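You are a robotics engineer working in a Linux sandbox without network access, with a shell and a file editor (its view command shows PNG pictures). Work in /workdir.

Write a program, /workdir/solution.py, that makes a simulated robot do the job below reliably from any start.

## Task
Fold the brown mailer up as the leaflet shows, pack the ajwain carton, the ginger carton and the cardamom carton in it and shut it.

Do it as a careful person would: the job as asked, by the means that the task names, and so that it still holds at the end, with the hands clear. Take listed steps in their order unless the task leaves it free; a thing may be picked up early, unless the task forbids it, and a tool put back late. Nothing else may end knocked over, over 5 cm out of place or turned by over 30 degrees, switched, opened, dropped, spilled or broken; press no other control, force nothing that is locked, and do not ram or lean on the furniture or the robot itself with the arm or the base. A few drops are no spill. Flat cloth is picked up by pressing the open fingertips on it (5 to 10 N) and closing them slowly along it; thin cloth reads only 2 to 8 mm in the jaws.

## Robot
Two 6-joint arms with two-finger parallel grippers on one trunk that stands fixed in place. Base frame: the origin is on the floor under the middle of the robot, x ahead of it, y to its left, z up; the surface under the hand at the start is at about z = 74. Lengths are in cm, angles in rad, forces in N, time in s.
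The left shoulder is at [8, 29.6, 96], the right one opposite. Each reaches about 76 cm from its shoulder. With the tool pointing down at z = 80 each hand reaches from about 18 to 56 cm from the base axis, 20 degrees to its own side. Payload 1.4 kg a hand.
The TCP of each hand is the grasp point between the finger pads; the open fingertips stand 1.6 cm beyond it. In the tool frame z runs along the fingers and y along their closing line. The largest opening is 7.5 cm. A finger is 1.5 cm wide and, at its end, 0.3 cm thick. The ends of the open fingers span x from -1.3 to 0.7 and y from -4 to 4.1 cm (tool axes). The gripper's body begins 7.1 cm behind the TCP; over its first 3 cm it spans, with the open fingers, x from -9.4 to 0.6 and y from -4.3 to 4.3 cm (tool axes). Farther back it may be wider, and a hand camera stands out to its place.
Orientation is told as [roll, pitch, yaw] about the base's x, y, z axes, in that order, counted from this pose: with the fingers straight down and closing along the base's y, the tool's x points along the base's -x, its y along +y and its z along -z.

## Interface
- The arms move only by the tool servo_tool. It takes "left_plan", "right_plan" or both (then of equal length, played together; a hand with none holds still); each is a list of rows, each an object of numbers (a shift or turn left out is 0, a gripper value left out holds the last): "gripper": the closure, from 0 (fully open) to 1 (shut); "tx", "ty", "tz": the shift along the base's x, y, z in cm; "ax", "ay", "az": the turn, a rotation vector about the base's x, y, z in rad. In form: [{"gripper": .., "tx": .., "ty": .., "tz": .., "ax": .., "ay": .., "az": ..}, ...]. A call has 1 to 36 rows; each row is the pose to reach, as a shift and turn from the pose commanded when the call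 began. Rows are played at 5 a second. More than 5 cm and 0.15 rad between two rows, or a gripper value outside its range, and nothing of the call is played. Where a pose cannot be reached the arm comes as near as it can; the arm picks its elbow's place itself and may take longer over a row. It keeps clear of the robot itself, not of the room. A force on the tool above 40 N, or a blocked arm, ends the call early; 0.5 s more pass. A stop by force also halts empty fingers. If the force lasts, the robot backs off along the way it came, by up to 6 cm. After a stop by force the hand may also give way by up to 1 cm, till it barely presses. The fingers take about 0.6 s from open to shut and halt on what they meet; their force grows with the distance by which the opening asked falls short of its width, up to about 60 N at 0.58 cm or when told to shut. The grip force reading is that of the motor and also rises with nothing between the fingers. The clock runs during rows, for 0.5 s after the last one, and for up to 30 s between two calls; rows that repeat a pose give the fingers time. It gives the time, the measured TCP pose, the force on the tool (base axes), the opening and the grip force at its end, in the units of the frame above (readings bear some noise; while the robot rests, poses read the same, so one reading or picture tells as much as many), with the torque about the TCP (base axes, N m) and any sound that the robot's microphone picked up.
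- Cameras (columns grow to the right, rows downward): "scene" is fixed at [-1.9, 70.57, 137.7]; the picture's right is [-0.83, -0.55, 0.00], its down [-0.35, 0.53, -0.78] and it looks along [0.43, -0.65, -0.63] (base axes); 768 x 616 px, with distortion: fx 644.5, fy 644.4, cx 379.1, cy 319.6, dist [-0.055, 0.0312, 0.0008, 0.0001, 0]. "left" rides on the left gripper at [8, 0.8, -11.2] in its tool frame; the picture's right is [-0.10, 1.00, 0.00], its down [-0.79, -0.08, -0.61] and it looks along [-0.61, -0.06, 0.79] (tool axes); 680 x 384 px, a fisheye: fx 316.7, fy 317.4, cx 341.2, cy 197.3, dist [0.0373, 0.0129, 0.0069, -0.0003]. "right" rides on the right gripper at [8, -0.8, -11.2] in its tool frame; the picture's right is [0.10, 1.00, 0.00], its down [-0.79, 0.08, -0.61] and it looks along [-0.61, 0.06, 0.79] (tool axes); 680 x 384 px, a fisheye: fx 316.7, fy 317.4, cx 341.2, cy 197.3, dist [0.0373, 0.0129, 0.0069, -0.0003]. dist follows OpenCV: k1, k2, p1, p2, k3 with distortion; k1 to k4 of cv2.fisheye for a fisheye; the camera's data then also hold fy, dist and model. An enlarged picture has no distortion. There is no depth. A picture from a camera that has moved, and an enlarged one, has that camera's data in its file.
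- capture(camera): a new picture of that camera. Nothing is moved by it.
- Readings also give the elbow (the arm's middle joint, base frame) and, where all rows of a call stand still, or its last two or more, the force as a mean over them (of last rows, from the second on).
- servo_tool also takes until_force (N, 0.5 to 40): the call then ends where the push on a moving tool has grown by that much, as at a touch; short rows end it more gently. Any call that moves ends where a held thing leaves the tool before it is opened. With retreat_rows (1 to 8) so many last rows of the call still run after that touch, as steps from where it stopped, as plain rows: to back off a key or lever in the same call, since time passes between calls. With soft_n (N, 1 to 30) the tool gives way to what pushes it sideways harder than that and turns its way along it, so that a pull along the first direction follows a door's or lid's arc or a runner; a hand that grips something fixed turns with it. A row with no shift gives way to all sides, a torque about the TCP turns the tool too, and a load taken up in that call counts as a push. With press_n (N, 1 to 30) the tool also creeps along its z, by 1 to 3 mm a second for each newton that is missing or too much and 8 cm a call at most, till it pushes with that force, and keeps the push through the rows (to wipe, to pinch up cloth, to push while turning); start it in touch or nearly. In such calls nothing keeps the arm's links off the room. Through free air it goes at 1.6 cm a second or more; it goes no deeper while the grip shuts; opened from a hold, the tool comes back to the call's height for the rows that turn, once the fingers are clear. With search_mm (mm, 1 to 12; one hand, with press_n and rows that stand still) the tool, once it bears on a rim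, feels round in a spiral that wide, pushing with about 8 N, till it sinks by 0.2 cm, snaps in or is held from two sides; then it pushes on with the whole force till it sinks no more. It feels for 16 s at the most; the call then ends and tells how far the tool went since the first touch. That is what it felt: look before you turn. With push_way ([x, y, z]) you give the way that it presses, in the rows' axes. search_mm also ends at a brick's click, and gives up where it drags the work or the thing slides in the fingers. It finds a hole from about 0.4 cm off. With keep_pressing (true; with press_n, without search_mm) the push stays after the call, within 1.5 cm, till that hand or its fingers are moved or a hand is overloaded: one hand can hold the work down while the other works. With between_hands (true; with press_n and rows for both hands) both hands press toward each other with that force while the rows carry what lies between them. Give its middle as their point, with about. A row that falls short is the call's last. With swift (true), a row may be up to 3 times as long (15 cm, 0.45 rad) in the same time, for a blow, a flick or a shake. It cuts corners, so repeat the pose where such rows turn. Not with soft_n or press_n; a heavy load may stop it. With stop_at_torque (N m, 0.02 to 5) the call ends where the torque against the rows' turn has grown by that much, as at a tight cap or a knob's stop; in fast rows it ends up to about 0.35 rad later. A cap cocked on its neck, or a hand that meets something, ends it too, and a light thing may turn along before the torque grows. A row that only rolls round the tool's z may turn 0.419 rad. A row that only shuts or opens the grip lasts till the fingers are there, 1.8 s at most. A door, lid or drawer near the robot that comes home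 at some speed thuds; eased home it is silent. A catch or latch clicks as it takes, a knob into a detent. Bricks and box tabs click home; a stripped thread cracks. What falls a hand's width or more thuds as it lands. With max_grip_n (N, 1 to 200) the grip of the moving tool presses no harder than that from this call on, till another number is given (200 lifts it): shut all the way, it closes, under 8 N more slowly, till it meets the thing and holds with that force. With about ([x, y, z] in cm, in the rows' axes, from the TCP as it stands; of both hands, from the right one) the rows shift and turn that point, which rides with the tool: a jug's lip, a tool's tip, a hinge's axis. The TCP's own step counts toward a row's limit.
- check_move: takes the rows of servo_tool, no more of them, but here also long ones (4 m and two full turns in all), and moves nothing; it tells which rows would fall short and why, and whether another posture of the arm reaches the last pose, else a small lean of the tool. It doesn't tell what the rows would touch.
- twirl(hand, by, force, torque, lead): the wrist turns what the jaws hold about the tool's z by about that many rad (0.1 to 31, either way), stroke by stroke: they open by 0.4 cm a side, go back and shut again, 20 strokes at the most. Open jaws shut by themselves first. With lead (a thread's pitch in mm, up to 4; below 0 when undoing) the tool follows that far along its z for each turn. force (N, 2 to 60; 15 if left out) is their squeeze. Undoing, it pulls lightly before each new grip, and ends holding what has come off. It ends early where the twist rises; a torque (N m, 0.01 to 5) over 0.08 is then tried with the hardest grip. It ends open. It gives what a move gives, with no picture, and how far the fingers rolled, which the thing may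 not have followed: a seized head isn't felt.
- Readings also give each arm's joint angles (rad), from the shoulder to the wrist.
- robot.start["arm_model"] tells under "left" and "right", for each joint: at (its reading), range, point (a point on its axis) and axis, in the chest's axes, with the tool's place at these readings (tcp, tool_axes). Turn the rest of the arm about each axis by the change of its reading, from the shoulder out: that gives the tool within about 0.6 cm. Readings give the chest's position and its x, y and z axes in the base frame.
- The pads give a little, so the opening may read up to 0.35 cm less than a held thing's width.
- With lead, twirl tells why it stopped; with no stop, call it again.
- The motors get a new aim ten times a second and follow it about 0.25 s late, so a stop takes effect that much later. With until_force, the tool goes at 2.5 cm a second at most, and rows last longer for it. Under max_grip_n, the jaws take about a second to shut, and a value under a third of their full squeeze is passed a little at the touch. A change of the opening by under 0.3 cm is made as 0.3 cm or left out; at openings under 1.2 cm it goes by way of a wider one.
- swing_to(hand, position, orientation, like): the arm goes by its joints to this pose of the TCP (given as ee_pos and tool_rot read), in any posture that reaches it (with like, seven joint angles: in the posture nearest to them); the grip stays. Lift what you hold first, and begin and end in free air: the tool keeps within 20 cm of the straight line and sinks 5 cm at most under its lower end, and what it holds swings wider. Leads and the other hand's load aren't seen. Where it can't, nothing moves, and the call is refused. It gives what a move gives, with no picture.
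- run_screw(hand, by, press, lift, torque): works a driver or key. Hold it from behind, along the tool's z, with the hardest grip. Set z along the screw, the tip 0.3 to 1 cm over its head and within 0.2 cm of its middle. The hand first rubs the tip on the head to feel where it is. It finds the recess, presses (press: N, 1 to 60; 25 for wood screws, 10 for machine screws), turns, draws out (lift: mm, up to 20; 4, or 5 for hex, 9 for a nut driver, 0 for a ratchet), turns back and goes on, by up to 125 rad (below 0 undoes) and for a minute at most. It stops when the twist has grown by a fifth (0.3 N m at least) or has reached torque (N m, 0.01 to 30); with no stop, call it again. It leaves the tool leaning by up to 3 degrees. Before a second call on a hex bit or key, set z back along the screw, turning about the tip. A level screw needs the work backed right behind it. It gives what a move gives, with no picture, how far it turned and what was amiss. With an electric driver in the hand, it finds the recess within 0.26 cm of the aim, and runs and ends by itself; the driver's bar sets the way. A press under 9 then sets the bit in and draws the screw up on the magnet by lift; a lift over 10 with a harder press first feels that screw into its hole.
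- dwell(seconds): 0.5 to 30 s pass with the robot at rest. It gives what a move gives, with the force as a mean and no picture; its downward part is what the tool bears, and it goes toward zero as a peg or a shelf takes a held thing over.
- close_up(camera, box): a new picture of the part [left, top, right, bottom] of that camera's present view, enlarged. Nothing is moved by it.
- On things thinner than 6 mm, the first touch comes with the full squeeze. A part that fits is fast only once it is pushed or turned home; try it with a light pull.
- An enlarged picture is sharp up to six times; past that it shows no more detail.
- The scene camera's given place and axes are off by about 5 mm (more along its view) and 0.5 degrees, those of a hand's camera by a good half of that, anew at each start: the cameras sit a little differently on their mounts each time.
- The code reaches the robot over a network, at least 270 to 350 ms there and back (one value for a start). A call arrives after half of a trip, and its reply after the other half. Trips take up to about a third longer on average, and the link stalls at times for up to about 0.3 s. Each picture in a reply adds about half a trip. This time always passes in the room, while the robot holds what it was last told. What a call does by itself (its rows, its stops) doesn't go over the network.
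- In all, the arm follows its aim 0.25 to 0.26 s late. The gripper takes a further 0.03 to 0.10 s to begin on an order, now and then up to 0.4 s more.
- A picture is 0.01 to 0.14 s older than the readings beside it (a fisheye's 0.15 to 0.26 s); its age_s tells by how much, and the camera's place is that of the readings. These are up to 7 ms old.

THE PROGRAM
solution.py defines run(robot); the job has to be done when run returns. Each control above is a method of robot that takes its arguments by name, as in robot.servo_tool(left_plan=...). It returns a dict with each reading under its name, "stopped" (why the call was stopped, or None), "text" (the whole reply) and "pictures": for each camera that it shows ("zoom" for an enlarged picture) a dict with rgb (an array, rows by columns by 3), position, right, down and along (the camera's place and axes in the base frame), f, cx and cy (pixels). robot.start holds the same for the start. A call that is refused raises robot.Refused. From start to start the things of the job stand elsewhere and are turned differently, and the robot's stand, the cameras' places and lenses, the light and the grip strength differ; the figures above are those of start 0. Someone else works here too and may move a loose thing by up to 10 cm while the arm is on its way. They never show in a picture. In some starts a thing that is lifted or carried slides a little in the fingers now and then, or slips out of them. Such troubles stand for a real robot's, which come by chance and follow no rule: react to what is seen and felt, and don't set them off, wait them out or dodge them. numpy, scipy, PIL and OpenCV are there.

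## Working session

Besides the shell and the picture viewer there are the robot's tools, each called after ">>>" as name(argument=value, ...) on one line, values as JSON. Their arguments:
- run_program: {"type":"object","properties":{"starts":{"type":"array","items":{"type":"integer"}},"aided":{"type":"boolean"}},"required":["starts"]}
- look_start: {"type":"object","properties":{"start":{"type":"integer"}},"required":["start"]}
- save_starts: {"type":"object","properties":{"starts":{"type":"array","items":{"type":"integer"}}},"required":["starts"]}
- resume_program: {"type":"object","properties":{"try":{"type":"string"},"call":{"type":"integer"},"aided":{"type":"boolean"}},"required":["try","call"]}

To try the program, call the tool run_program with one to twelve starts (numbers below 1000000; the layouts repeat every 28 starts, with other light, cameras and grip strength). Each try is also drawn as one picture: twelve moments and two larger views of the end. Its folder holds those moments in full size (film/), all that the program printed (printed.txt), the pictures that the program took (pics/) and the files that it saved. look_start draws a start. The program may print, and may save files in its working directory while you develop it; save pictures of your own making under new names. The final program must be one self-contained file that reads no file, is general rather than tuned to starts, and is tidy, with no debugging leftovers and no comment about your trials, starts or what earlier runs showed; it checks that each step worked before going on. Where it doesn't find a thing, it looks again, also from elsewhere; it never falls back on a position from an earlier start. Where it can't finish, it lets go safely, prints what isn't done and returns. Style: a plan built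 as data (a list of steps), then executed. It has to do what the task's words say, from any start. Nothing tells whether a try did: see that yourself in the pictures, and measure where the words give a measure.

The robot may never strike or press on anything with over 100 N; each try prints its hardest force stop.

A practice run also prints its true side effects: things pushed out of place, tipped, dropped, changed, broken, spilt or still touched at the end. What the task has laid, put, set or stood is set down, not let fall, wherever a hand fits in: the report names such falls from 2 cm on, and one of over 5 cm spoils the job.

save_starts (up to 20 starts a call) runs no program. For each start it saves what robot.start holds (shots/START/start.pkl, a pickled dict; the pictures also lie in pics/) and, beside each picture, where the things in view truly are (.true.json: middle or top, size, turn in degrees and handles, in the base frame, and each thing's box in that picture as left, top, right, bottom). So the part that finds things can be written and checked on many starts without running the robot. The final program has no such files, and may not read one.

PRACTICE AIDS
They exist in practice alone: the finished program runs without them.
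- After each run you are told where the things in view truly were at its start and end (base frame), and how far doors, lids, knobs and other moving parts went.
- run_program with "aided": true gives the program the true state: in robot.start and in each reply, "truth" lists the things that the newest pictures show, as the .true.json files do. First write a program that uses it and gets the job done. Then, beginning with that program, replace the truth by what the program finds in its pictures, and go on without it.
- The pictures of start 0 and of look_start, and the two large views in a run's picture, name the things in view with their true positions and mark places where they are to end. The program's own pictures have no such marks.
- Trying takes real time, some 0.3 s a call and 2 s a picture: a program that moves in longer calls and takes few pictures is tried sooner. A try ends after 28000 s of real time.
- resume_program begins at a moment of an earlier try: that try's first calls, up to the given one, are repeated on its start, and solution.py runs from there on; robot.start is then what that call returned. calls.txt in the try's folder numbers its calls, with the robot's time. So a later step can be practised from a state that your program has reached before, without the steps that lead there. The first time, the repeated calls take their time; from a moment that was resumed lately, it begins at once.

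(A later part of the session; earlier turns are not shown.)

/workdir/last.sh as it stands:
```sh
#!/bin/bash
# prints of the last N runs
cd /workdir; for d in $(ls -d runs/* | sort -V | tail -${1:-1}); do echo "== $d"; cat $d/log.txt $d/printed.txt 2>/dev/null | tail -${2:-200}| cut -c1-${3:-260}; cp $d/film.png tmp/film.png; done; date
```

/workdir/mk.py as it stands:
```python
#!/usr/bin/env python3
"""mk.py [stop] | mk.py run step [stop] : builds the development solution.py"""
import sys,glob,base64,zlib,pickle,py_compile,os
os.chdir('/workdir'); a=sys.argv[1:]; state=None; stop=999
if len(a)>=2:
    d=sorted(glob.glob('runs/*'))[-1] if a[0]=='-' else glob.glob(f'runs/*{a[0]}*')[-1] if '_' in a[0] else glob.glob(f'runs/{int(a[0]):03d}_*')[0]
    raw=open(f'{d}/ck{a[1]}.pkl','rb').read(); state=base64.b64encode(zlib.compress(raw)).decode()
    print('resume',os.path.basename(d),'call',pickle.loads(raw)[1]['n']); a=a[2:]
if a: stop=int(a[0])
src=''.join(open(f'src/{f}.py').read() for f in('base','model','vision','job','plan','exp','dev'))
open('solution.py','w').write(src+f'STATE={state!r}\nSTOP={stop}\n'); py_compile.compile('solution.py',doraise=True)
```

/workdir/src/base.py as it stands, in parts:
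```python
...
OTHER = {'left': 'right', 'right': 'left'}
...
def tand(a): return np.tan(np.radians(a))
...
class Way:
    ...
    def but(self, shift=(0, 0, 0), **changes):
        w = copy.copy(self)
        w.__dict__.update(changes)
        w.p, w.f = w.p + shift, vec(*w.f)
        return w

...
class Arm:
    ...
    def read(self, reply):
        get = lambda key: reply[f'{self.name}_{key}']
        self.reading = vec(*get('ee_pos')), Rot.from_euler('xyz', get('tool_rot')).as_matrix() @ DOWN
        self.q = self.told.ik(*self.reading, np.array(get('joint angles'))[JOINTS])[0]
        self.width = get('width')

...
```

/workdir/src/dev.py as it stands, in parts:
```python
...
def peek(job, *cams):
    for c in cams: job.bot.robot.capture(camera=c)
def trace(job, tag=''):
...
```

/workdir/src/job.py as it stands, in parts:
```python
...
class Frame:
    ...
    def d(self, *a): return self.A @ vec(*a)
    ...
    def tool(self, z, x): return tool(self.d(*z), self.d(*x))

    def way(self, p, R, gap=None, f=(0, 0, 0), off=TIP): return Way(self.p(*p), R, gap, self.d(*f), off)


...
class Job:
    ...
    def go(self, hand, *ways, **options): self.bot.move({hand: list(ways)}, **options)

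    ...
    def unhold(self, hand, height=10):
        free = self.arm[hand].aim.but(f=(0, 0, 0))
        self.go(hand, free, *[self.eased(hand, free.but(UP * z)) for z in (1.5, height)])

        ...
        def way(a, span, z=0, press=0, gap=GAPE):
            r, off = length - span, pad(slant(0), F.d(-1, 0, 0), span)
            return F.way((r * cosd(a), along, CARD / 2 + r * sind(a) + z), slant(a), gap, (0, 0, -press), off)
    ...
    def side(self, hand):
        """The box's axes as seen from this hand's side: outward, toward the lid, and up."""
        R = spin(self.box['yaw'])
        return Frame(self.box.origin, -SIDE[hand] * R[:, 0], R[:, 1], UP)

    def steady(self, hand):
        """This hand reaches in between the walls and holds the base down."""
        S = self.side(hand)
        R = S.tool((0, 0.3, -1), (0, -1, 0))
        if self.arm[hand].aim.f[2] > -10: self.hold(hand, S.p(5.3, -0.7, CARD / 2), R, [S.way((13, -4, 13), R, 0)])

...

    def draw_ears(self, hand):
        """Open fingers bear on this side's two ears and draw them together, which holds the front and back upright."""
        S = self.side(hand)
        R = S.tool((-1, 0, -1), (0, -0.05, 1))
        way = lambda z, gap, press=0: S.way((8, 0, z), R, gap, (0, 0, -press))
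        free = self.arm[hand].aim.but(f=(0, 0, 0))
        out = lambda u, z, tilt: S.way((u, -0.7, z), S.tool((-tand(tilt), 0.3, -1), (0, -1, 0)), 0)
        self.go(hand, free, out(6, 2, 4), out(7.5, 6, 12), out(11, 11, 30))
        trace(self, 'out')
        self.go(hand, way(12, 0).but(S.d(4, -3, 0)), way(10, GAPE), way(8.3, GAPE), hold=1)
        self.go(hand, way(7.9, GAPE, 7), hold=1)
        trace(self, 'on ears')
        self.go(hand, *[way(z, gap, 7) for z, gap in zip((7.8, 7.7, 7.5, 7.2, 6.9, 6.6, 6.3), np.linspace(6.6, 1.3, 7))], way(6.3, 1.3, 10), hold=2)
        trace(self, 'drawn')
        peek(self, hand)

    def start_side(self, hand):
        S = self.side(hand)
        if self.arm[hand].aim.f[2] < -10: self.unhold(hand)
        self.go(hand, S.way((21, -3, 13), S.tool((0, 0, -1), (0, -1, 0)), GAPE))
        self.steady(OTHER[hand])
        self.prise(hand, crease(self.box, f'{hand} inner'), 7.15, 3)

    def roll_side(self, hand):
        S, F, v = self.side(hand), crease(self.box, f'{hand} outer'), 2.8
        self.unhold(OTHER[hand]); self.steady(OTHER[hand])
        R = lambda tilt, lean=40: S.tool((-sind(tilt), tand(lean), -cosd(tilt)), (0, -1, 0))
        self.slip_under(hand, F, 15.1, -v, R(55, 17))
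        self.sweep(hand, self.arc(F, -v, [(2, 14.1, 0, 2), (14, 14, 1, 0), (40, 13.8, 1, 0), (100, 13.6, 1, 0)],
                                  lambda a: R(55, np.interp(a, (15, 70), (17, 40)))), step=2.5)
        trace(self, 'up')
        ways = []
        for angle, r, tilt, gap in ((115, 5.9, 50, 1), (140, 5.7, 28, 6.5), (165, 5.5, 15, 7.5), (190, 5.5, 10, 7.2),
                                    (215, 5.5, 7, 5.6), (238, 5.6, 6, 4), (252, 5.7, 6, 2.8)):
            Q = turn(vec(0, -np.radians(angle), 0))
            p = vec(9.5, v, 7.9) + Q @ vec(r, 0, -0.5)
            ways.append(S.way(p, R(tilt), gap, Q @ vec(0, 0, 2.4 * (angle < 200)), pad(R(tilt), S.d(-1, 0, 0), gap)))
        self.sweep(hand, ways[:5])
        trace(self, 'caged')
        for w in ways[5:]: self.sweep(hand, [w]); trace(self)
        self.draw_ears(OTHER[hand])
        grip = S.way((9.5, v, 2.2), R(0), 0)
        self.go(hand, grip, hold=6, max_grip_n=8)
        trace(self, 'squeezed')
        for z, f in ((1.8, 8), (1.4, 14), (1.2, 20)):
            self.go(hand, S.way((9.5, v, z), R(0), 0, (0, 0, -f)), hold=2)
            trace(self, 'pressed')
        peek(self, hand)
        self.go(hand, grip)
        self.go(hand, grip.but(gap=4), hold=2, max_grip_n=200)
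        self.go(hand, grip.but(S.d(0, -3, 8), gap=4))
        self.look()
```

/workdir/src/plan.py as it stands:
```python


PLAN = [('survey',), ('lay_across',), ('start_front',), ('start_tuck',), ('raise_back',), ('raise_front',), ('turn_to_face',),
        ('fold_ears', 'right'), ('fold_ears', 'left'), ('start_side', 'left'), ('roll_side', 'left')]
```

```bash
cd /workdir; for d in $(ls -d runs/* | tail -4); do echo $d; grep -v "^view" $d/log.txt | cut -c1-170; done
```

```text
runs/058_start10
[0] survey  call 0 t=0
calib [2.6 2.5 2.6 0.7 1.4 1.8 3.4 1.5 3.4 2.4 3.3 1.3 2.6 2.1 3.1]
left [-0.9  1.1  0.2  3.2 -1.9  2.2] [ 1.4  0.4 -0.6] [-0.07 -0.07  0.34]
right [ 0.3  0.6 -0.2 -3.2 -0.6  1.6] [-1.  -0.4 -0. ] [-0.53  0.18  0.43]
  end M0.0,0.0 y0 |l -39.7,-5.7,21.8 e0.0,0.0,0.1 P-0,-0,-1 |r 32.2,-5.9,21.9 e-0.1,0.1,0.0 P0,-0,-1
[1] lay_across  call 33 t=51
  slid M2.3,0.4 y56 |l -9.3,-4.5,0.4 e0.3,0.1,0 P2,-5,-9 |r 10.2,8.8,0.6 e-0.3,0.2,0.2 P-2,5,-11
  look {'x': 40.4, 'y': -6.0, 'yaw': -33.2}
  slid M0.8,-0.4 y10 |l -7.2,11.3,0.4 e0.2,-0.3,0 P-4,-4,-9 |r 8.1,-7.1,0.4 e0,-0.4,0.0 P5,3,-11
  look {'x': 40.7, 'y': -6.8, 'yaw': -23.2}
  end M0.0,0.0 y0 |l -5.9,13.2,10.2 e-0.1,0.2,-0.2 P-0,-0,1 |r 6.1,-7.6,10.2 e0,0.2,-0.3 P-0,-0,1
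[2] start_front  call 39 t=74
  pinched 7.14 |l -3.2,4.7,0.4 e-0.2,-0.1,0.0 P0,0,-23 |r -4.2,-6.8,0.3 e-0.2,-0.1,0 P0,-0,-20 w7.14
  prised |r -4.3,-5.4,0.1 e-0.3,0.4,-0.3 P1,-0,-20
  end |l -3.2,5.0,10.2 e-0.2,0.2,-0.2 P0,-1,-1 |r -4.1,-5.6,10.2 e-0.1,0.1,-0.1 P0,-1,2
[3] start_tuck  call 49 t=100
  pinched 6.86 |l -2.2,24.2,0.1 e-0.2,-0.1,-0.2 P-0,0,-19 w6.86 |r 1.6,-0.8,0.6 e-0.4,0.1,0.2 P-0,-0,-24
  prised Tk=35 |l -2.1,23.7,0.2 e-0.1,0,0.1 P0,-0,-20 w6.28
  end Tk=13 |l -2.1,23.3,10.3 e-0.1,-0.4,0 P-0,1,2
[4] raise_back  call 59 t=125
  under Lid=1 Tk=18 |l -1.8,29.4,1.1 e0.2,-0.1,0.8 P0,-4,-4
  over B=145 Lid=-16 Tk=16 lbe=-21 rbe=-21 |l -2.2,0.7,3.9 e-0.2,0.3,0.7 P2,-10,-18
  short 6.6 B=149 Lid=-20 lbe=-34 rbe=-34 |l -2.2,0.4,3.6 e-0.2,0.0,0.4 P1,-11,-20
  short 3.0 B=156 Lid=-29 lbe=-59 rbe=-59 |l -2.3,0,3.0 e-0.3,-0.4,-0.2 P-0,-9,-20
  short -3.2 B=158 Lid=-32 lbe=-66 rbe=-66 rw=-3
  end B=94 Lid=-16 Tk=12 lbe=-39 rbe=-39 rw=-1 |l -3.1,17.7,7.6 e-0.1,0.0,-0.5 P-0,0,0 |r 1.7,-0.7,4.6 e-0.3,0.2,0.2 P0,-1,-1
[5] raise_front  call 71 t=169
  holds M0.1,0.0 y0 B=81 lbe=-37 |l 3.0,2.2,0.6 e0.0,-0.3,0.2 P0,0,-23 |r -2.8,-15.7,8.0 e0.2,-0.1,-0.2 P-0,0,-0
  under M0,0.5 y-1 |l 3.0,2.6,0.5 e0.0,0.0,0.1 P-0,-0,-23 |r -3.3,-12.4,0.0 e-0.3,-0.5,-0.3 P1,10,-5 raw-0,11,-6
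  over M0.0,0.7 y-2 |r -3.9,-1.5,0.4 e-0.9,-1.2,-2.8 P-0,1,-5
  short -26.8
  short -26.5
  short -22.4 |r -3.7,-1.2,1.5 e-0.7,-0.8,-1.7 P0,-0,0
  look {'x': 41.0, 'y': -6.2, 'yaw': -25.2}
  end M0.0,0.0 y0 |l 2.9,2.3,10.1 e0,0.3,-0.3 P-0,-0,0 |r -3.2,-18.3,8.2 e0.2,0.1,0.1 P-0,-2,1
runs/058_start17
[0] survey  call 0 t=0
calib [2.6 2.7 2.6 1.3 1.3 2.2 2.6 2.7 3.1 2.8 3.7 1.4 2.1 2.7 2.8]
left [ 0.3 -0.1  0.3  0.7  1.8  0.6] [-0.   0.1 -0.2] [0.3  0.06 0.03]
right [0.1 0.5 0.3 2.  0.5 1.6] [ 0.7 -0.1 -0.1] [ 0.39 -0.07 -0.08]
  end M0.0,0.0 y0 |l -37.4,-11.9,21.9 e0,0,0 P0,0,-0 |r 34.6,-5.8,21.9 e0,-0.1,0 P0,0,0
[1] lay_across  call 33 t=53
  slid M-8.0,-2.1 y-58 |l -17.1,6.2,0.4 e-0.6,1.0,0.0 P0,4,-10 |r 4.1,-6.2,0.5 e-0.3,0.4,0.1 P-3,-5,-10
  look {'x': 40.8, 'y': 6.3, 'yaw': -152.8}
  slid M-0.5,-0.5 y-5 |l -6.3,-8.4,0.3 e0.0,-0.6,-0.1 P-5,2,-10 |r 5.5,12.6,0.5 e-0.6,-0.1,0.1 P4,-4,-10
  look {'x': 41.0, 'y': 7.0, 'yaw': -157.8}
  end M0.0,0.0 y0 |l -4.9,-8.4,9.7 e0.2,-0.1,-0.5 P0,-0,3 |r 4.8,13.8,10.3 e0.0,0.2,-0.2 P-0,-0,0
[2] start_front  call 39 t=76
  pinched 6.6 |l 3.9,-6.5,0.2 e-0.1,0.2,-0.1 P0,-1,-19 w6.6 |r 3.0,4.7,0.7 e0,-0.2,0.3 P0,0,-23
  prised F=36 |l 4.2,-6.3,0.7 e0.2,-0.2,0 P-0,0,-20 w6.58
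  end F=12 |l 3.9,-6.2,10.0 e-0.1,0.1,-0.3 P-0,-0,2 |r 2.9,4.8,9.9 e-0.1,0,-0.5 P0,0,-0
[3] start_tuck  call 49 t=103
  pinched 6.74 |l -2.0,-0.8,0.3 e0.0,0.0,-0.1 P0,-0,-22 |r 2.2,24.2,0.3 e0.2,-0.1,0.0 P-0,0,-21 w6.74
  prised Tk=36
  end Tk=12 |r 1.7,23.7,10.3 e-0.3,0,0.0 P0,0,-0
[4] raise_back  call 59 t=127
  under Tk=14 |r 2.1,29.5,0.5 e0.1,0.0,0.2 P-0,-3,-2
  over M-0.1,-0.1 y0 B=145 Lid=-17 Tk=17 lbe=-22 rbe=-22 |r 1.9,1.0,3.9 e-0.1,0.6,0.7 P-2,-12,-19
  short 8.9 B=151 Lid=-25 lbe=-42 rbe=-42 |r 2.0,0.6,3.5 e0.0,0.2,0.3 P-1,-12,-22
  short 3.2 B=159 Lid=-35 lbe=-70 lw=-4 rbe=-70 |r 2.0,0.3,2.8 e0.0,-0.1,-0.4 P1,-9,-20
  short -3.6 M0,-0.1 y0
  end B=94 Lid=-18 Tk=12 lbe=-42 lw=-1 rbe=-42 |l -1.8,-0.7,4.6 e0.2,0.1,0.2 P-0,0,-1 |r 2.9,17.7,7.9 e-0.1,0.0,-0.3 P1,0,1
[5] raise_front  call 71 t=172
  holds B=82 |l 2.9,-15.7,7.9 e-0.1,-0.1,-0.2 P-0,1,0 |r -3.0,2.3,0.5 e0,-0.3,0.1 P0,0,-22
  under F=15 |l 2.7,-11.8,0.3 e-0.3,0.1,0.0 P-1,3,-0
  over F=150 lfe=-36 rfe=-36 |l 3.0,-0.5,3.3 e0.0,-0.2,0.1 P-0,11,-17
  look {'x': 41.0, 'y': 7.1, 'yaw': -157.8}
  end M0.0,0.0 y0 F=95 lfe=-39 rfe=-39 |l 4.0,-17.6,8.0 e0,-0.1,-0.1 P-1,1,0 |r -2.7,2.6,10.2 e0.2,0.0,-0.2 P0,0,1
runs/058_start2
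[0] survey  call 0 t=0
calib [3.4 2.3 3.1 2.  2.2 3.1 2.2 2.2 1.6 0.8 2.1]
left [ 0.1  0.7 -0.3  0.6  0.4 -1. ] [ 0.4  0.1 -0.2] [-0.43  0.05  0.39]
right [-0.3  0.4 -0.3 -1.1 -1.8 -0.6] [-0.2 -0.  -0.2] [-0.19  0.06  0.2 ]
  end M0.0,0.0 y0 |l -25.6,-6.9,22.0 e0.0,-0.2,-0.1 P-0,0,0 |r 45.3,-19.5,21.7 e0.2,0.2,-0.2 P-0,-0,1
[1] lay_across  call 25 t=41
  slid M15.1,-8.9 y51 |l 4.2,-11.1,0.6 e-0.1,-0.1,0.2 P4,-4,-10 |r 28.8,-0.8,0.3 e2.2,1.2,-0.1 P2,-1,-9
  look {'x': 39.6, 'y': -4.2, 'yaw': -28.5}
  slid M2.2,-1.7 y7 |l -4.4,10.9,0.6 e0.0,-0.3,0.2 P1,-5,-11 |r 9.1,-9.2,0.3 e0.5,-0.4,-0.1 P5,-1,-10
  look {'x': 40.8, 'y': -6.8, 'yaw': -21.5}
  end M0.0,0.0 y0 |l -5.2,13.5,10.4 e-0.2,0.2,-0.2 P-0,-0,1 |r 5.8,-8.3,10.1 e0,0,-0.2 P0,-0,0
[2] start_front  call 31 t=64
  pinched 6.53 |l -2.8,4.6,0.8 e0.2,-0.2,0.4 P0,0,-23 |r -4.0,-6.3,0.2 e0.0,0.4,-0.1 P0,-1,-19 w6.53
  prised F=36 |r -4.1,-6.2,0.8 e-0.1,0.0,0.1 P0,-0,-20 w6.53
  end F=12 |l -2.9,4.9,10.2 e0.1,0.0,-0.2 P-0,-0,-1 |r -4.0,-6.4,10.0 e0.0,0.0,-0.3 P0,-0,1
[3] start_tuck  call 41 t=92
  pinched 6.56 |l -1.8,24.0,0.4 e0.2,-0.3,0.1 P-0,0,-20 w6.56 |r 1.7,-0.9,0.3 e-0.3,0,-0.1 P-0,-0,-23
  prised Tk=35 |l -1.8,23.7,0.6 e0.2,-0.3,0.3 P0,0,-21 w6.32
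  end Tk=14 |l -2.0,23.9,9.9 e0,0,-0.4 P-0,0,1
[4] raise_back  call 51 t=116
  under Tk=15 |l -2.1,29.3,0.5 e-0.1,-0.2,0.2 P0,-3,-2
  over M0.0,-0.1 y0 B=146 Lid=-15 Tk=16 lbe=-23 rbe=-23 |l -1.9,0.8,3.9 e0.1,0.5,0.7 P2,-11,-18
  short 8.0 B=150 Lid=-21 lbe=-38 rbe=-38 |l -1.9,0.5,3.6 e0.1,0.2,0.4 P1,-12,-21
  short 3.9 B=158 Lid=-33 lbe=-68 rbe=-68 rw=-6 |l -2.0,0.2,2.9 e0.0,-0.2,-0.3 P-1,-9,-20
  short -3.1
  end M0,-0.2 y1 B=94 Lid=-16 lbe=-40 rbe=-40 rw=-1 |l -2.9,17.6,7.9 e0.1,0,-0.2 P-0,0,1 |r 1.9,-0.8,4.5 e-0.1,0.1,0.1 P0,1,-2
[5] raise_front  call 63 t=162
  holds M0.1,0.0 y2 B=80 Tk=12 rbe=-36 |l 3.0,2.4,0.8 e0,-0.2,0.4 P0,0,-24 |r -2.8,-15.9,8.1 e0.2,-0.2,-0.1 P0,3,-1
  under F=16 |r -2.9,-11.6,0.2 e0.1,0.3,-0.1 P-1,-1,1
  over F=149 lfe=-31 rfe=-31 |r -3.1,-0.5,3.3 e-0.1,-0.2,0.1 P-0,10,-18
  short 1.8 F=155 lfe=-57 rfe=-57 |r -3.1,-0.2,2.8 e-0.1,0.1,-0.4 P-0,4,-12
  short -4.1 F=156 lfe=-62 rfe=-62 |r -3.1,-0.2,2.7 e-0.1,0.2,-0.5 P-0,2,-10
  short -5.0
  look {'x': 40.9, 'y': -6.8, 'yaw': -19.5}
  end M0.0,0.0 y0 F=93 lfe=-34 rfe=-34 |l 3.0,2.5,10.2 e0.0,0.1,-0.2 P1,-0,-1 |r -4.6,-17.7,8.1 e0.1,-0.1,-0.1 P-1,1,-1
runs/058_start5
[0] survey  call 0 t=0
calib [2.3 3.  2.6 4.1 2.5 1.5 0.9 2.5 2.6 2.8 3.4 2.  1.6 2.3 2.5]
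left [ 0.3  0.1  0.4  2.5 -0.3 -1.8] [ 1.   0.3 -0.1] [ 0.27  0.24 -0.17]
right [-0.1  0.1  0.   0.2 -0.1  0.6] [-0.3 -0.2 -0.2] [ 0.   -0.11  0.18]
  end M0.0,0.0 y0 |l -29.6,-18.6,22.1 e0.0,0.0,0.1 P-0,-0,-0 |r 37.8,7.4,22.1 e0,0.2,0.1 P0,-0,-1
[1] lay_across  call 33 t=51
  slid M-4.6,-1.9 y-43 |l -15.4,2.3,0.5 e-0.6,0.5,0.1 P-1,5,-10 |r 8.5,-0.6,0.7 e-0.6,0.0,0.3 P-1,-5,-10
  look {'x': 40.4, 'y': 6.7, 'yaw': -154.2}
  slid M-0.1,0 y-2 |l -5.4,-8.3,0.4 e0.8,-0.8,0 P-6,3,-11 |r 4.8,13.6,0.7 e-0.6,0.1,0.3 P4,-3,-11
  look {'x': 40.6, 'y': 6.8, 'yaw': -156.2}
  end M0.0,0.0 y0 |l -4.8,-8.6,10.2 e0.1,-0.1,-0.1 P-0,0,0 |r 4.5,14.0,10.5 e0,0.3,-0.3 P0,-0,1
[2] start_front  call 39 t=74
  pinched 6.73 |l 4.0,-6.4,0.3 e0,0.3,0 P-0,-1,-20 w6.73 |r 3.0,4.6,0.9 e0.0,-0.2,0.5 P-0,0,-23
  prised F=36
  end M0.1,0 y0 F=12 |l 4.0,-6.1,10.1 e0,0.0,-0.2 P-0,-0,1 |r 3.1,4.8,10.2 e0.1,0,-0.2 P0,-0,-2
[3] start_tuck  call 49 t=101
  pinched 6.8 |l -1.9,-0.8,0.4 e0.1,0.0,0.0 P0,0,-23 |r 1.9,24.2,0.6 e-0.1,-0.1,0.3 P-0,0,-21 w6.8
  prised Tk=35
  end M0.0,0.0 y0 Tk=14 |r 1.8,23.6,10.4 e-0.2,-0.1,0.1 P0,0,0
[4] raise_back  call 59 t=125
  under Tk=16 |r 1.9,29.3,0.7 e-0.1,-0.2,0.4 P-0,-2,-1
  over M-0.1,-0.2 y0 B=146 Lid=-18 lbe=-22 rbe=-22 |r 2.1,1.2,3.9 e0.1,0.8,0.7 P-3,-12,-19
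  short 10.0 B=152 Lid=-26 lbe=-44 rbe=-44 |r 2.1,0.8,3.5 e0.1,0.4,0.3 P-1,-13,-22
  short 4.4 B=159 Lid=-37 lbe=-72 lw=-7 rbe=-72 |r 2.1,0.5,2.9 e0.1,0.1,-0.3 P0,-11,-22
  short -2.4 lbe=-73 rbe=-73
  end M0.0,-0.2 y0 B=94 Lid=-19 lbe=-43 lw=-1 rbe=-43 |l -1.9,-0.8,4.5 e0.1,0.1,0.1 P-0,1,-2 |r 3.1,17.8,7.8 e0.1,0.1,-0.4 P0,-0,-0
[5] raise_front  call 71 t=170
  holds B=82 Tk=12 |l 3.2,-15.7,8.0 e0.2,-0.1,-0.1 P-1,1,-0 |r -3.3,2.4,1.0 e-0.3,-0.2,0.6 P0,0,-23
FAIL Trouble('a move fell short: ["left hand out of reach, approached as far as the arm can: row 2 (row 2: the arm would meet the robot\'s body; short by 1.8 cm and 0.017
  fail |l 2.7,-15.5,6.8 e0.0,0.0,0.0 P0,0,0
```

```bash
cd /workdir; python3 - <<'E'
s=open('src/job.py').read()
a=s.index("    def draw_ears"); b=s.index("    def start_side")
s=s[:a]+'''    def true_up(self, hand):
        """Pinches each ear of this side and draws it to the middle, so that the front and back stand upright."""
        S = self.side(hand)
        R = S.tool((0, tand(30), -1), (0, -1, 0))
        self.steady(OTHER[hand])
        self.go(hand, S.way((12, -2, 13), R, 3.5), S.way((9.3, 0, 9.5), R, 3.5))
        for s in (1, -1):
            self.go(hand, S.way((9.4, 2.9 * s + 0.3, 4.6), R, 3.5), hold=1)
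            self.go(hand, S.way((9.4, 2.9 * s + 0.3, 4.6), R, 0), hold=4, max_grip_n=8)
            trace(self, 'pinch')
            drawn = S.way((9.4, 2.1 * s + 0.3, 4.1), R, 0, (0, -2.5 * s, -2))
            self.go(hand, drawn, hold=2)
            trace(self, 'drawn')
            self.go(hand, drawn.but(f=(0, 0, 0)), drawn.but(f=(0, 0, 0), gap=3.5), hold=2, max_grip_n=200)
        self.go(hand, S.way((9.4, -2, 9.5), R), S.way((16, -2, 12), R))
        trace(self, 'trued')

'''+s[b:]
s=s.replace("        self.unhold(OTHER[hand]); self.steady(OTHER[hand])\n","        self.unhold(OTHER[hand]); self.true_up(hand)\n").replace("        self.draw_ears(OTHER[hand])\n","")
s=s.replace("(215, 5.5, 7, 5.6), (238, 5.6, 6, 4), (252, 5.7, 6, 2.8)","(215, 5.5, 5, 5.6), (238, 5.6, 0, 4), (255, 5.7, 0, 2.6)")
s=s.replace("((1.8, 8), (1.4, 14), (1.2, 20))","((1.8, 8), (1.6, 14), (1.5, 20))")
open('src/job.py','w').write(s)
E
./mk.py 51 10
```

```text
resume 051_start23 call 131
```

>>> resume_program(try="051_start23", call=131, aided=true)

```text
start 23: the program ran to its end; ended at 405 s after 30 calls; force stops 0; side effects: mailer is still touched; picture: runs/059_start23/film.png
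truly, at the start (base frame, cm): brown mailer middle [43.7, -6.1, 74.1], turned -81.0 degrees; ajwain carton middle [53.4, 18.2, 74.8], turned 136.0 degrees; brown mailer inside top [44.1, -6.0, 74.3], turned -81.0 degrees; ginger carton middle [44.7, 37.7, 74.8], turned 56.0 degrees; cardamom carton middle [42.5, -41.9, 74.8], turned -119.0 degrees; brown mailer left front ear middle [32.7, 4.3, 74.1], turned to -0.0 degrees (shut 90.0, open 0.0); brown mailer left inner wall middle [40.3, 15.1, 74.1], turned to 0.0 degrees (shut 90.0, open 0.0); brown mailer left wall top middle [40.9, 11.2, 74.1], turned to 0.0 degrees (shut 90.0, open 0.0); brown mailer left outer wall middle [41.6, 7.3, 74.1], turned to -0.0 degrees (shut 90.0, open 0.0); brown mailer front wall middle [34.6, -7.6, 74.1], turned to 0.0 degrees (shut 90.0, open 0.0); brown mailer right front ear middle [36.6, -19.4, 74.1], turned to -0.0 degrees (shut 90.0, open 0.0); brown mailer right outer wall middle [45.9, -19.4, 74.1], turned to -0.0 degrees (shut 90.0, open 0.0); brown mailer left back ear middle [50.8, 7.3, 74.1], turned to 0.0 degrees (shut 90.0, open 0.0); brown mailer right wall top middle [46.6, -23.3, 74.1], turned to 0.0 degrees (shut 90.0, open 0.0); brown mailer right inner wall middle [47.2, -27.2, 74.1], turned to 0.0 degrees (shut 90.0, open 0.0); brown mailer back wall middle [52.9, -4.6, 74.1], turned to -0.0 degrees (shut 90.0, open 0.0)
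truly, at the end (base frame, cm): brown mailer middle [40.7, 0.2, 74.1], turned -90.0 degrees; ajwain carton middle [48.8, 29.3, 74.8], turned 79.0 degrees; ginger carton middle [44.8, 37.4, 74.8], turned 57.0 degrees; cardamom carton middle [42.5, -41.9, 74.8], turned -119.0 degrees; brown mailer left inner wall middle [40.8, 11.2, 81.7], turned to 75.4 degrees (shut 90.0, open 0.0); brown mailer right front ear middle [37.7, -9.2, 77.6], turned to 91.0 degrees (shut 90.0, open 0.0); brown mailer right back ear middle [44.3, -9.4, 77.9], turned to 88.6 degrees (shut 90.0, open 0.0); brown mailer front wall middle [35.2, 0.2, 77.8], turned to 91.2 degrees (shut 90.0, open 0.0); brown mailer left wall top middle [40.8, 14.6, 80.2], turned to 33.5 degrees (shut 90.0, open 0.0); brown mailer left front ear middle [37.7, 9.7, 77.6], turned to 89.7 degrees (shut 90.0, open 0.0); brown mailer left outer wall middle [40.8, 12.3, 77.0], turned to 51.5 degrees (shut 90.0, open 0.0); brown mailer right outer wall middle [40.7, -13.3, 74.2], turned to 0.0 degrees (shut 90.0, open 0.0); brown mailer left back ear middle [44.3, 9.8, 77.9], turned to 88.1 degrees (shut 90.0, open 0.0); brown mailer back wall middle [46.8, 0.2, 77.8], turned to 83.4 degrees (shut 90.0, open 0.0); brown mailer left lid wing middle [49.5, 11.6, 86.4], turned to 0.1 degrees (shut 90.0, open 0.0); brown mailer right wall top middle [40.7, -17.3, 74.2], turned to 0.1 degrees (shut 90.0, open 0.0)
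truly, parts that move: brown mailer left front ear turns from 90 (shut) to 0 (open) degrees: -0 at the start, -0 to 93.9 on the way, 89.7 at the end; brown mailer left inner wall turns from 90 (shut) to 0 (open) degrees: 0 at the start, 0 to 131.6 on the way, 75.4 at the end; brown mailer left wall top turns from 90 (shut) to 0 (open) degrees: 0 at the start, -0.7 to 60.4 on the way, 33.5 at the end; brown mailer left outer wall turns from 90 (shut) to 0 (open) degrees: -0 at the start, -0 to 90.4 on the way, 51.5 at the end; brown mailer front wall turns from 90 (shut) to 0 (open) degrees: 0 at the start, 0 to 91.9 on the way, 91.2 at the end; brown mailer right front ear turns from 90 (shut) to 0 (open) degrees: -0 at the start, -0 to 91 on the way, 91 at the end; brown mailer right outer wall turns from 90 (shut) to 0 (open) degrees: -0 at the start, -0 to 0.1 on the way, 0 at the end; brown mailer left back ear turns from 90 (shut) to 0 (open) degrees: 0 at the start, 0 to 91 on the way, 88.1 at the end
```

```bash
cd /workdir; ./last.sh 1 60
```

```text
== runs/059_start23
[10] roll_side ['left'] call 131 t=345
  pinch |l -9.2,3.3,4.5 e0.2,0.1,-0.1 P-0,0,0 w1.35 |r 5.2,-0.9,0.6 e-0.1,-0.2,0.2 P0,0,-23
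  drawn M0,0.1 y0 B=83 lbe=91 |l -9.2,3.0,4.4 e0.2,0.6,0.3 P0,-3,-3 w0.26
  pinch lbe=90 |l -9.4,-2.5,4.3 e0.0,0.1,-0.3 P-0,-1,2 w0.49
  drawn F=92 lfe=90 |l -9.7,-1.8,3.9 e-0.3,0,-0.2 P0,2,-1 w0.26
  trued |l -15.9,-1.8,11.9 e0.1,0.2,-0.1 P-0,-1,1
  under li=16 |l -23.5,2.6,0.1 e0.4,-0.2,-0.2 P1,-1,-0
  up lo=88 lt=8 li=26 |l -7.5,2.9,13.6 e0.3,0.1,0.0 P-1,-1,0
  caged lo=86 lt=13 li=113 |l -4.7,3.0,5.3 e0.0,0.2,0.1 P0,0,-0
   lo=90 lt=11 li=132 |l -5.8,3.3,3.9 e0.3,0.5,0.5 P1,1,-2
STOP stopped in row 1 (left hand): the held thing left the tool; the commanded pose is now the measured one
   lfe=91 lt=29 li=130 |l -7.5,3.5,3.4 e0.1,0.7,0.9 P1,1,-2 |r 5.2,-0.8,0.5 e-0.1,-0.1,0.1 P0,0,-23
  squeezed lt=44 li=126 |l -9.2,3.6,3.0 e0.3,0.8,0.8 P0,0,-2 w1.68
  pressed lfe=90 lt=58 li=121 |l -9.3,3.5,2.4 e0.2,0.7,0.6 P0,-1,-8 w0.92
  pressed lt=60 li=120
  pressed |l -9.4,3.2,1.9 e0.1,0.4,0.4 P0,-0,-21 w0.86
  look {'x': 40.3, 'y': 0.2, 'yaw': -89.7}
  end M0.0,0.0 y0 lbe=88 lo=52 lt=34 li=75 |l -9.3,-0.3,9.9 e0.2,0.0,-0.3 P-0,-1,1
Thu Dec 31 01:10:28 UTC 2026
```

```bash
cd /workdir; python3 - <<'E'
s=open('src/job.py').read()
s=s.replace("S.way((9.4, 2.1 * s + 0.3, 4.1), R, 0, (0, -2.5 * s, -2))","S.way((9.4, 1.9 * s + 0.3, 4.0), R, 0, (0, -4 * s, -3))")
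a=s.index("        grip = S.way((9.5, v, 2.2)"); b=s.index("        peek(self, hand)\n        self.go(hand, grip)")
s=s[:a]+'''        grip = S.way((9.5, v, 1.6), R(0), 0)
        for z, gap, f in ((2, 2.6, 5), (1.7, 2.4, 10), (1.6, 1.8, 12), (1.5, 1.3, 14), (1.4, 1.3, 20)):
            self.go(hand, S.way((9.5, v, z), R(0), gap, (0, 0, -f)), hold=3, max_grip_n=15)
            trace(self, f'pressed {f}')
        self.go(hand, S.way((9.5, v, z), R(0), 0, (0, 0, -f)), hold=5)
        trace(self, 'squeezed')
'''+s[b:]
open('src/job.py','w').write(s)
E
./mk.py 51 10
```

```text
resume 051_start23 call 131
```

>>> resume_program(try="051_start23", call=131, aided=true)

```text
start 23: the program ran to its end; ended at 414 s after 34 calls; force stops 0; side effects: mailer is still touched; mailer left inner is still touched; picture: runs/060_start23/film.png
truly, at the start (base frame, cm): brown mailer middle [43.7, -6.1, 74.1], turned -81.0 degrees; ajwain carton middle [53.4, 18.2, 74.8], turned 136.0 degrees; brown mailer inside top [44.1, -6.0, 74.3], turned -81.0 degrees; ginger carton middle [44.7, 37.7, 74.8], turned 56.0 degrees; cardamom carton middle [42.5, -41.9, 74.8], turned -119.0 degrees; brown mailer left front ear middle [32.7, 4.3, 74.1], turned to -0.0 degrees (shut 90.0, open 0.0); brown mailer left inner wall middle [40.3, 15.1, 74.1], turned to 0.0 degrees (shut 90.0, open 0.0); brown mailer left wall top middle [40.9, 11.2, 74.1], turned to 0.0 degrees (shut 90.0, open 0.0); brown mailer left outer wall middle [41.6, 7.3, 74.1], turned to -0.0 degrees (shut 90.0, open 0.0); brown mailer front wall middle [34.6, -7.6, 74.1], turned to 0.0 degrees (shut 90.0, open 0.0); brown mailer right front ear middle [36.6, -19.4, 74.1], turned to -0.0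 degrees (shut 90.0, open 0.0); brown mailer right outer wall middle [45.9, -19.4, 74.1], turned to -0.0 degrees (shut 90.0, open 0.0); brown mailer left back ear middle [50.8, 7.3, 74.1], turned to 0.0 degrees (shut 90.0, open 0.0); brown mailer right wall top middle [46.6, -23.3, 74.1], turned to 0.0 degrees (shut 90.0, open 0.0); brown mailer right inner wall middle [47.2, -27.2, 74.1], turned to 0.0 degrees (shut 90.0, open 0.0); brown mailer back wall middle [52.9, -4.6, 74.1], turned to -0.0 degrees (shut 90.0, open 0.0)
truly, at the end (base frame, cm): brown mailer middle [40.9, 0.2, 74.1], turned -90.0 degrees; ajwain carton middle [48.8, 29.3, 74.8], turned 79.0 degrees; ginger carton middle [44.7, 37.7, 74.8], turned 57.0 degrees; cardamom carton middle [42.5, -41.9, 74.8], turned -119.0 degrees; brown mailer left inner wall middle [40.9, 10.6, 81.4], turned to 78.9 degrees (shut 90.0, open 0.0); brown mailer right front ear middle [37.7, -9.3, 77.6], turned to 91.0 degrees (shut 90.0, open 0.0); brown mailer left wall top middle [41.0, 14.2, 80.5], turned to 36.8 degrees (shut 90.0, open 0.0); brown mailer left front ear middle [37.9, 9.7, 77.6], turned to 89.3 degrees (shut 90.0, open 0.0); brown mailer right back ear middle [43.9, -9.4, 77.7], turned to 88.6 degrees (shut 90.0, open 0.0); brown mailer front wall middle [35.3, 0.2, 77.8], turned to 91.1 degrees (shut 90.0, open 0.0); brown mailer left outer wall middle [40.9, 12.1, 77.2], turned to 54.9 degrees (shut 90.0, open 0.0); brown mailer right outer wall middle [40.8, -13.3, 74.2], turned to 0.3 degrees (shut 90.0, open 0.0); brown mailer left back ear middle [44.0, 9.7, 77.7], turned to 89.5 degrees (shut 90.0, open 0.0); brown mailer back wall middle [46.5, 0.1, 77.8], turned to 89.9 degrees (shut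 90.0, open 0.0); brown mailer left lid wing middle [48.3, 11.5, 86.6], turned to 0.1 degrees (shut 90.0, open 0.0); brown mailer right wall top middle [40.7, -17.3, 74.2], turned to 0.1 degrees (shut 90.0, open 0.0)
truly, parts that move: brown mailer left front ear turns from 90 (shut) to 0 (open) degrees: -0 at the start, -0 to 93.9 on the way, 89.3 at the end; brown mailer left inner wall turns from 90 (shut) to 0 (open) degrees: 0 at the start, 0 to 135.5 on the way, 78.9 at the end; brown mailer left wall top turns from 90 (shut) to 0 (open) degrees: 0 at the start, -0.7 to 69.5 on the way, 36.8 at the end; brown mailer left outer wall turns from 90 (shut) to 0 (open) degrees: -0 at the start, -0 to 90.4 on the way, 54.9 at the end; brown mailer front wall turns from 90 (shut) to 0 (open) degrees: 0 at the start, 0 to 92.4 on the way, 91.1 at the end; brown mailer right front ear turns from 90 (shut) to 0 (open) degrees: -0 at the start, -0 to 91 on the way, 91 at the end; brown mailer right outer wall turns from 90 (shut) to 0 (open) degrees: -0 at the start, -0 to 0.4 on the way, 0.3 at the end; brown mailer left back ear turns from 90 (shut) to 0 (open) degrees: 0 at the start, 0 to 90.4 on the way, 89.5 at the end
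```

```bash
cd /workdir; ./last.sh 1 60
```

```text
== runs/060_start23
[10] roll_side ['left'] call 131 t=345
  pinch |l -9.2,3.3,4.5 e0.2,0.1,-0.1 P-0,0,0 w1.35 |r 5.2,-0.9,0.6 e-0.1,-0.2,0.2 P0,0,-23
  drawn M0,0.1 y0 B=90 |l -9.3,2.3,4.0 e0.1,0.1,0 P-0,-4,-3 w0.26
  pinch M0.0,0.0 y0 |l -9.3,-2.5,4.5 e0.1,0.1,-0.1 P0,-0,0 w1.32
  drawn F=92 lfe=90 |l -9.7,-1.8,4.0 e-0.3,-0.2,0 P0,5,-3 w0.26
  trued |l -16.0,-1.9,11.9 e0,0.1,-0.1 P0,-0,0
  under li=15 |l -23.7,2.6,0.1 e0.2,-0.2,-0.2 P2,1,-1
  up lo=88 lt=8 li=26 |l -7.5,2.9,13.6 e0.2,0.1,0.0 P-0,-1,-0
  caged F=91 lt=14 li=112 |l -4.6,3.0,5.4 e0.1,0.2,0.2 P0,0,-1
   lo=90 lt=12 li=131 |l -5.9,3.3,3.9 e0.2,0.5,0.5 P1,1,-2
STOP stopped in row 1 (left hand): the held thing left the tool; the commanded pose is now the measured one
   M0,0.1 y0 lt=24 li=135 |l -7.5,3.5,3.4 e0.1,0.7,0.9 P1,1,-3 |r 5.2,-0.8,0.4 e-0.1,-0.1,0.0 P0,0,-23
  pressed 5 lt=30 li=132 |l -8.7,3.6,2.7 e0.8,0.8,0.7 P-1,-1,-5
  pressed 10 lt=34 li=130
  pressed 12 lt=41 li=127
  pressed 14 lt=50 li=125 |l -9.2,3.5,2.5 e0.3,0.7,1.0 P1,2,-17
STOP stopped in row 2 (left hand): the held thing left the tool; the commanded pose is now the measured one
  pressed 20 M0,0.3 y0 lfe=90 lt=70 li=107 |l -9.2,3.3,1.7 e0.3,0.5,0.3 P0,1,-22
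  squeezed li=108
  look {'x': 40.5, 'y': 0.2, 'yaw': -89.7}
  end M0.0,0.0 y0 lo=55 lt=37 li=79 |l -9.9,-1.6,8.5 e-0.4,-1.1,-1.1 P-1,-0,5 |r 5.3,-1.3,0.3 e0,-0.3,-0.1 P0,0,-23
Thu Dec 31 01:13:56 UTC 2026
```

```bash
cd /workdir; ls runs/060_start23/pics; python3 -c "
import cv2,glob
im=cv2.imread(glob.glob('runs/060_start23/pics/*left.png')[0]); cv2.imwrite('tmp/a.jpg',cv2.resize(im[140:384,170:530],None,fx=3,fy=3,interpolation=cv2.INTER_CUBIC)**1)
im=cv2.imread('tmp/a.jpg'); cv2.imwrite('tmp/a.jpg',(255*(im/255.)**0.6).astype('u1'))"; tail -12 runs/060_start23/calls.txt | cut -c1-250
```

```text
206_left.json
206_left.png
210_zoom.json
210_zoom.png
154 396.1 s servo_tool
155 397.7 s servo_tool
156 399.3 s servo_tool
157 401.1 s servo_tool
158 403.1 s servo_tool
159 405.5 s servo_tool
160 407.5 s servo_tool
161 407.9 s capture
162 410.1 s servo_tool
163 411.5 s servo_tool
164 412.9 s servo_tool
165 413.2 s close_up
```

View /workdir/tmp/a.jpg

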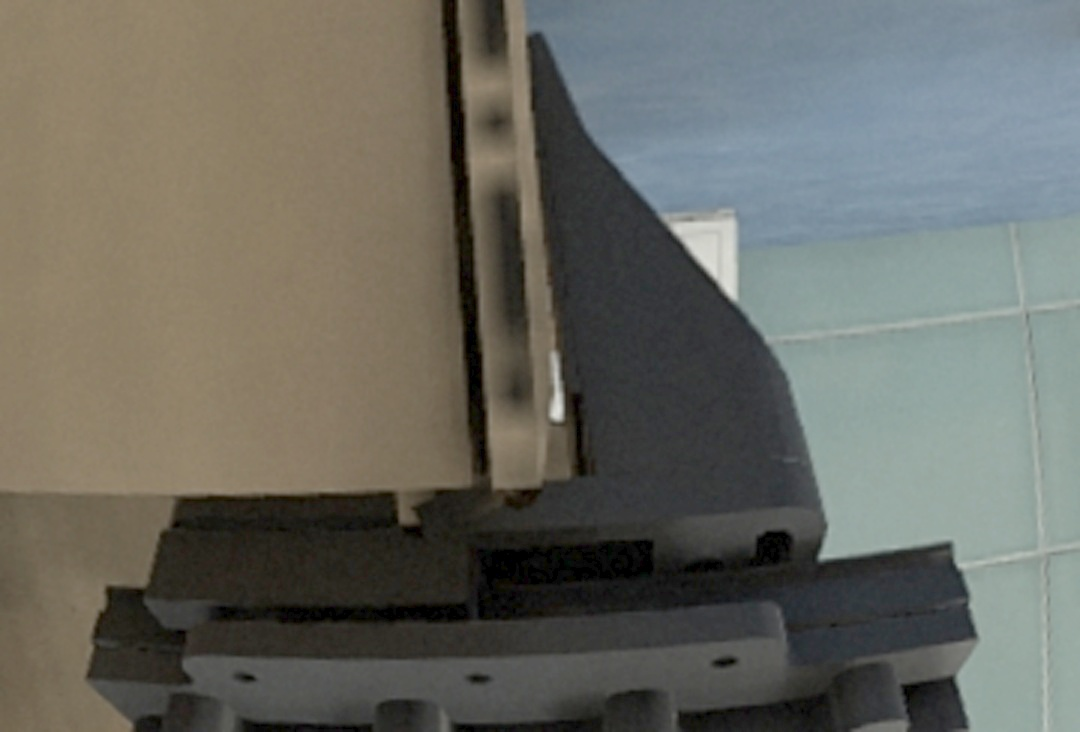

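```bash
cd /workdir; python3 - <<'E'
s=open('src/job.py').read()
a=s.index("        grip = S.way((9.5, v, 1.6)")
s=s[:a]+'''
    def lock_side(self, hand):
        S = self.side(hand)
        R = S.tool((0, tand(40), -1), (0, -1, 0))
        foot = lambda z, gap, f: S.way((9.5, -2.3, z), R, gap, (0, 0, -f), (0.5, 0, -5.9))
        for z, gap, f, g in ((8.1, 2.4, 6, 15), (8, 0, 6, 15), (7.8, 0, 16, 3), (7.6, 0, 22, 3), (7.6, 0, 22, 30), (7.5, 0, 27, 3), (7.5, 0, 32, 3)):
            self.go(hand, foot(z, gap, f), hold=5, max_grip_n=g)
            trace(self, f'pressed {f} grip {g} w{self.arm[hand].width} {self.bot.reply[hand + "_finger_force"]}')
        peek(self, hand)
        self.go(hand, foot(7.8, 0, 0))
        self.go(hand, foot(7.8, 4, 0), hold=2, max_grip_n=200)
        self.go(hand, foot(7.8, 4, 0).but(S.d(0, -3, 8)))
        self.look()
'''
open('src/job.py','w').write(s)
p=open('src/plan.py').read().replace("('roll_side', 'left')","('roll_side', 'left'), ('lock_side', 'left')"); open('src/plan.py','w').write(p)
E
./mk.py 51 10
```

```text
resume 051_start23 call 131
```

>>> resume_program(try="051_start23", call=131, aided=true)

```text
start 23: the program ran to its end; ended at 416 s after 33 calls; force stops 0; side effects: mailer is still touched; picture: runs/061_start23/film.png
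truly, at the start (base frame, cm): brown mailer middle [43.7, -6.1, 74.1], turned -81.0 degrees; ajwain carton middle [53.4, 18.2, 74.8], turned 136.0 degrees; brown mailer inside top [44.1, -6.0, 74.3], turned -81.0 degrees; ginger carton middle [44.7, 37.7, 74.8], turned 56.0 degrees; cardamom carton middle [42.5, -41.9, 74.8], turned -119.0 degrees; brown mailer left front ear middle [32.7, 4.3, 74.1], turned to -0.0 degrees (shut 90.0, open 0.0); brown mailer left inner wall middle [40.3, 15.1, 74.1], turned to 0.0 degrees (shut 90.0, open 0.0); brown mailer left wall top middle [40.9, 11.2, 74.1], turned to 0.0 degrees (shut 90.0, open 0.0); brown mailer left outer wall middle [41.6, 7.3, 74.1], turned to -0.0 degrees (shut 90.0, open 0.0); brown mailer front wall middle [34.6, -7.6, 74.1], turned to 0.0 degrees (shut 90.0, open 0.0); brown mailer right front ear middle [36.6, -19.4, 74.1], turned to -0.0 degrees (shut 90.0, open 0.0); brown mailer right outer wall middle [45.9, -19.4, 74.1], turned to -0.0 degrees (shut 90.0, open 0.0); brown mailer left back ear middle [50.8, 7.3, 74.1], turned to 0.0 degrees (shut 90.0, open 0.0); brown mailer right wall top middle [46.6, -23.3, 74.1], turned to 0.0 degrees (shut 90.0, open 0.0); brown mailer right inner wall middle [47.2, -27.2, 74.1], turned to 0.0 degrees (shut 90.0, open 0.0); brown mailer back wall middle [52.9, -4.6, 74.1], turned to -0.0 degrees (shut 90.0, open 0.0)
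truly, at the end (base frame, cm): brown mailer middle [40.8, 0.3, 74.1], turned -90.0 degrees; ajwain carton middle [48.8, 29.3, 74.8], turned 79.0 degrees; ginger carton middle [44.7, 37.7, 74.8], turned 56.0 degrees; cardamom carton middle [42.5, -41.9, 74.8], turned -119.0 degrees; brown mailer left inner wall middle [40.9, 11.3, 81.8], turned to 74.6 degrees (shut 90.0, open 0.0); brown mailer right front ear middle [37.7, -9.1, 77.6], turned to 91.0 degrees (shut 90.0, open 0.0); brown mailer right back ear middle [44.3, -9.3, 78.0], turned to 88.6 degrees (shut 90.0, open 0.0); brown mailer front wall middle [35.2, 0.3, 77.8], turned to 91.2 degrees (shut 90.0, open 0.0); brown mailer left wall top middle [40.9, 14.7, 80.2], turned to 34.2 degrees (shut 90.0, open 0.0); brown mailer left front ear middle [37.8, 9.8, 77.6], turned to 89.7 degrees (shut 90.0, open 0.0); brown mailer right outer wall middle [40.7, -13.2, 74.2], turned to 0.0 degrees (shut 90.0, open 0.0); brown mailer left outer wall middle [40.9, 12.4, 77.0], turned to 51.5 degrees (shut 90.0, open 0.0); brown mailer left back ear middle [44.5, 9.8, 78.0], turned to 88.1 degrees (shut 90.0, open 0.0); brown mailer back wall middle [46.9, 0.2, 77.8], turned to 82.0 degrees (shut 90.0, open 0.0); brown mailer left lid wing middle [49.9, 11.6, 86.3], turned to 0.1 degrees (shut 90.0, open 0.0); brown mailer right wall top middle [40.7, -17.2, 74.2], turned to 0.1 degrees (shut 90.0, open 0.0)
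truly, parts that move: brown mailer left front ear turns from 90 (shut) to 0 (open) degrees: -0 at the start, -0 to 93.9 on the way, 89.7 at the end; brown mailer left inner wall turns from 90 (shut) to 0 (open) degrees: 0 at the start, 0 to 132.9 on the way, 74.6 at the end; brown mailer left wall top turns from 90 (shut) to 0 (open) degrees: 0 at the start, -0.7 to 60.2 on the way, 34.2 at the end; brown mailer left outer wall turns from 90 (shut) to 0 (open) degrees: -0 at the start, -0 to 90.4 on the way, 51.5 at the end; brown mailer front wall turns from 90 (shut) to 0 (open) degrees: 0 at the start, 0 to 92.4 on the way, 91.2 at the end; brown mailer right front ear turns from 90 (shut) to 0 (open) degrees: -0 at the start, -0 to 91 on the way, 91 at the end; brown mailer right outer wall turns from 90 (shut) to 0 (open) degrees: -0 at the start, -0 to -0 on the way, 0 at the end; brown mailer left back ear turns from 90 (shut) to 0 (open) degrees: 0 at the start, 0 to 91.1 on the way, 88.1 at the end
```

```bash
cd /workdir; ./last.sh 1 16
```

```text
== runs/061_start23
  up lo=88 lt=8 li=26 |l -7.5,2.9,13.6 e0.3,0.1,0 P0,-0,0
  caged F=91 lo=86 lt=11 li=114 |l -4.6,3.1,5.3 e0.1,0.3,0.2 P-0,-0,0
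   lo=90 li=133 |l -5.9,3.3,4.0 e0.2,0.5,0.5 P1,1,-3 w3.83
STOP stopped in row 1 (left hand): the held thing left the tool; the commanded pose is now the measured one
   M-0.1,0.2 y0 lfe=92 lt=30 li=129 |l -7.6,3.6,3.5 e0,0.8,1.0 P1,0,-1 |r 5.4,-0.9,0.4 e0.1,-0.2,0.0 P0,0,-23
  end
[11] lock_side ['left'] call 152 t=393
  pressed 6 grip 15 w2.54 1.0 lt=36 li=127 |l -9.1,-2.3,7.9 e0.4,0,-0.2 P-2,-2,-3
  pressed 6 grip 15 w1.02 12.3 lfe=90 lt=54 li=124 |l -9.6,-2.3,7.7 e-0.1,0.0,-0.3 P-0,-2,-4 w1.02
  pressed 16 grip 3 w0.82 37.2 lt=58 li=121 |l -9.4,-2.3,7.7 e0.1,0.0,-0.1 P-0,-1,-16 w0.82
  pressed 22 grip 3 w0.82 37.2
  pressed 22 grip 30 w0.82 37.3
  pressed 27 grip 3 w0.82 37.2 lt=60 li=120 |l -9.6,-2.5,7.1 e-0.1,-0.2,-0.4 P-1,-1,-26 w0.82
  pressed 32 grip 3 w0.82 37.0
  look {'x': 40.4, 'y': 0.3, 'yaw': -89.7}
  end M0.0,0.0 y0 lbe=88 lo=52 lt=34 li=75 |l -9.3,-5.6,15.6 e0.1,-0.1,-0.2 P-1,0,1
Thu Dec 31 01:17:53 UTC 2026
```

```bash
cd /workdir; ./last.sh 1 26 | head -10
```

```text
== runs/061_start23
[10] roll_side ['left'] call 131 t=345
  pinch |l -9.2,3.3,4.6 e0.2,0.1,0.0 P-0,0,-0 w1.45 |r 5.3,-1.0,0.5 e0,-0.3,0.1 P0,0,-23
  drawn M0,0.1 y0 B=81 lbe=91 |l -9.2,3.1,4.5 e0.2,0.9,0.5 P0,-5,-4 w0.23
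  pinch lfe=89 lbe=90 |l -9.5,-2.6,4.4 e-0.1,0.0,-0.2 P0,-0,0 w0.26
  drawn F=92 |l -9.7,-1.7,3.9 e-0.3,-0.1,-0.1 P0,4,-3 w0.26
  trued |l -16.0,-1.9,11.9 e0,0.1,-0.1 P-0,-1,1
  under li=15 |l -23.6,2.6,0.1 e0.3,-0.2,-0.2 P2,-0,-0
  up lo=88 lt=8 li=26 |l -7.5,2.9,13.6 e0.3,0.1,0 P0,-0,0
  caged F=91 lo=86 lt=11 li=114 |l -4.6,3.1,5.3 e0.1,0.3,0.2 P-0,-0,0
```

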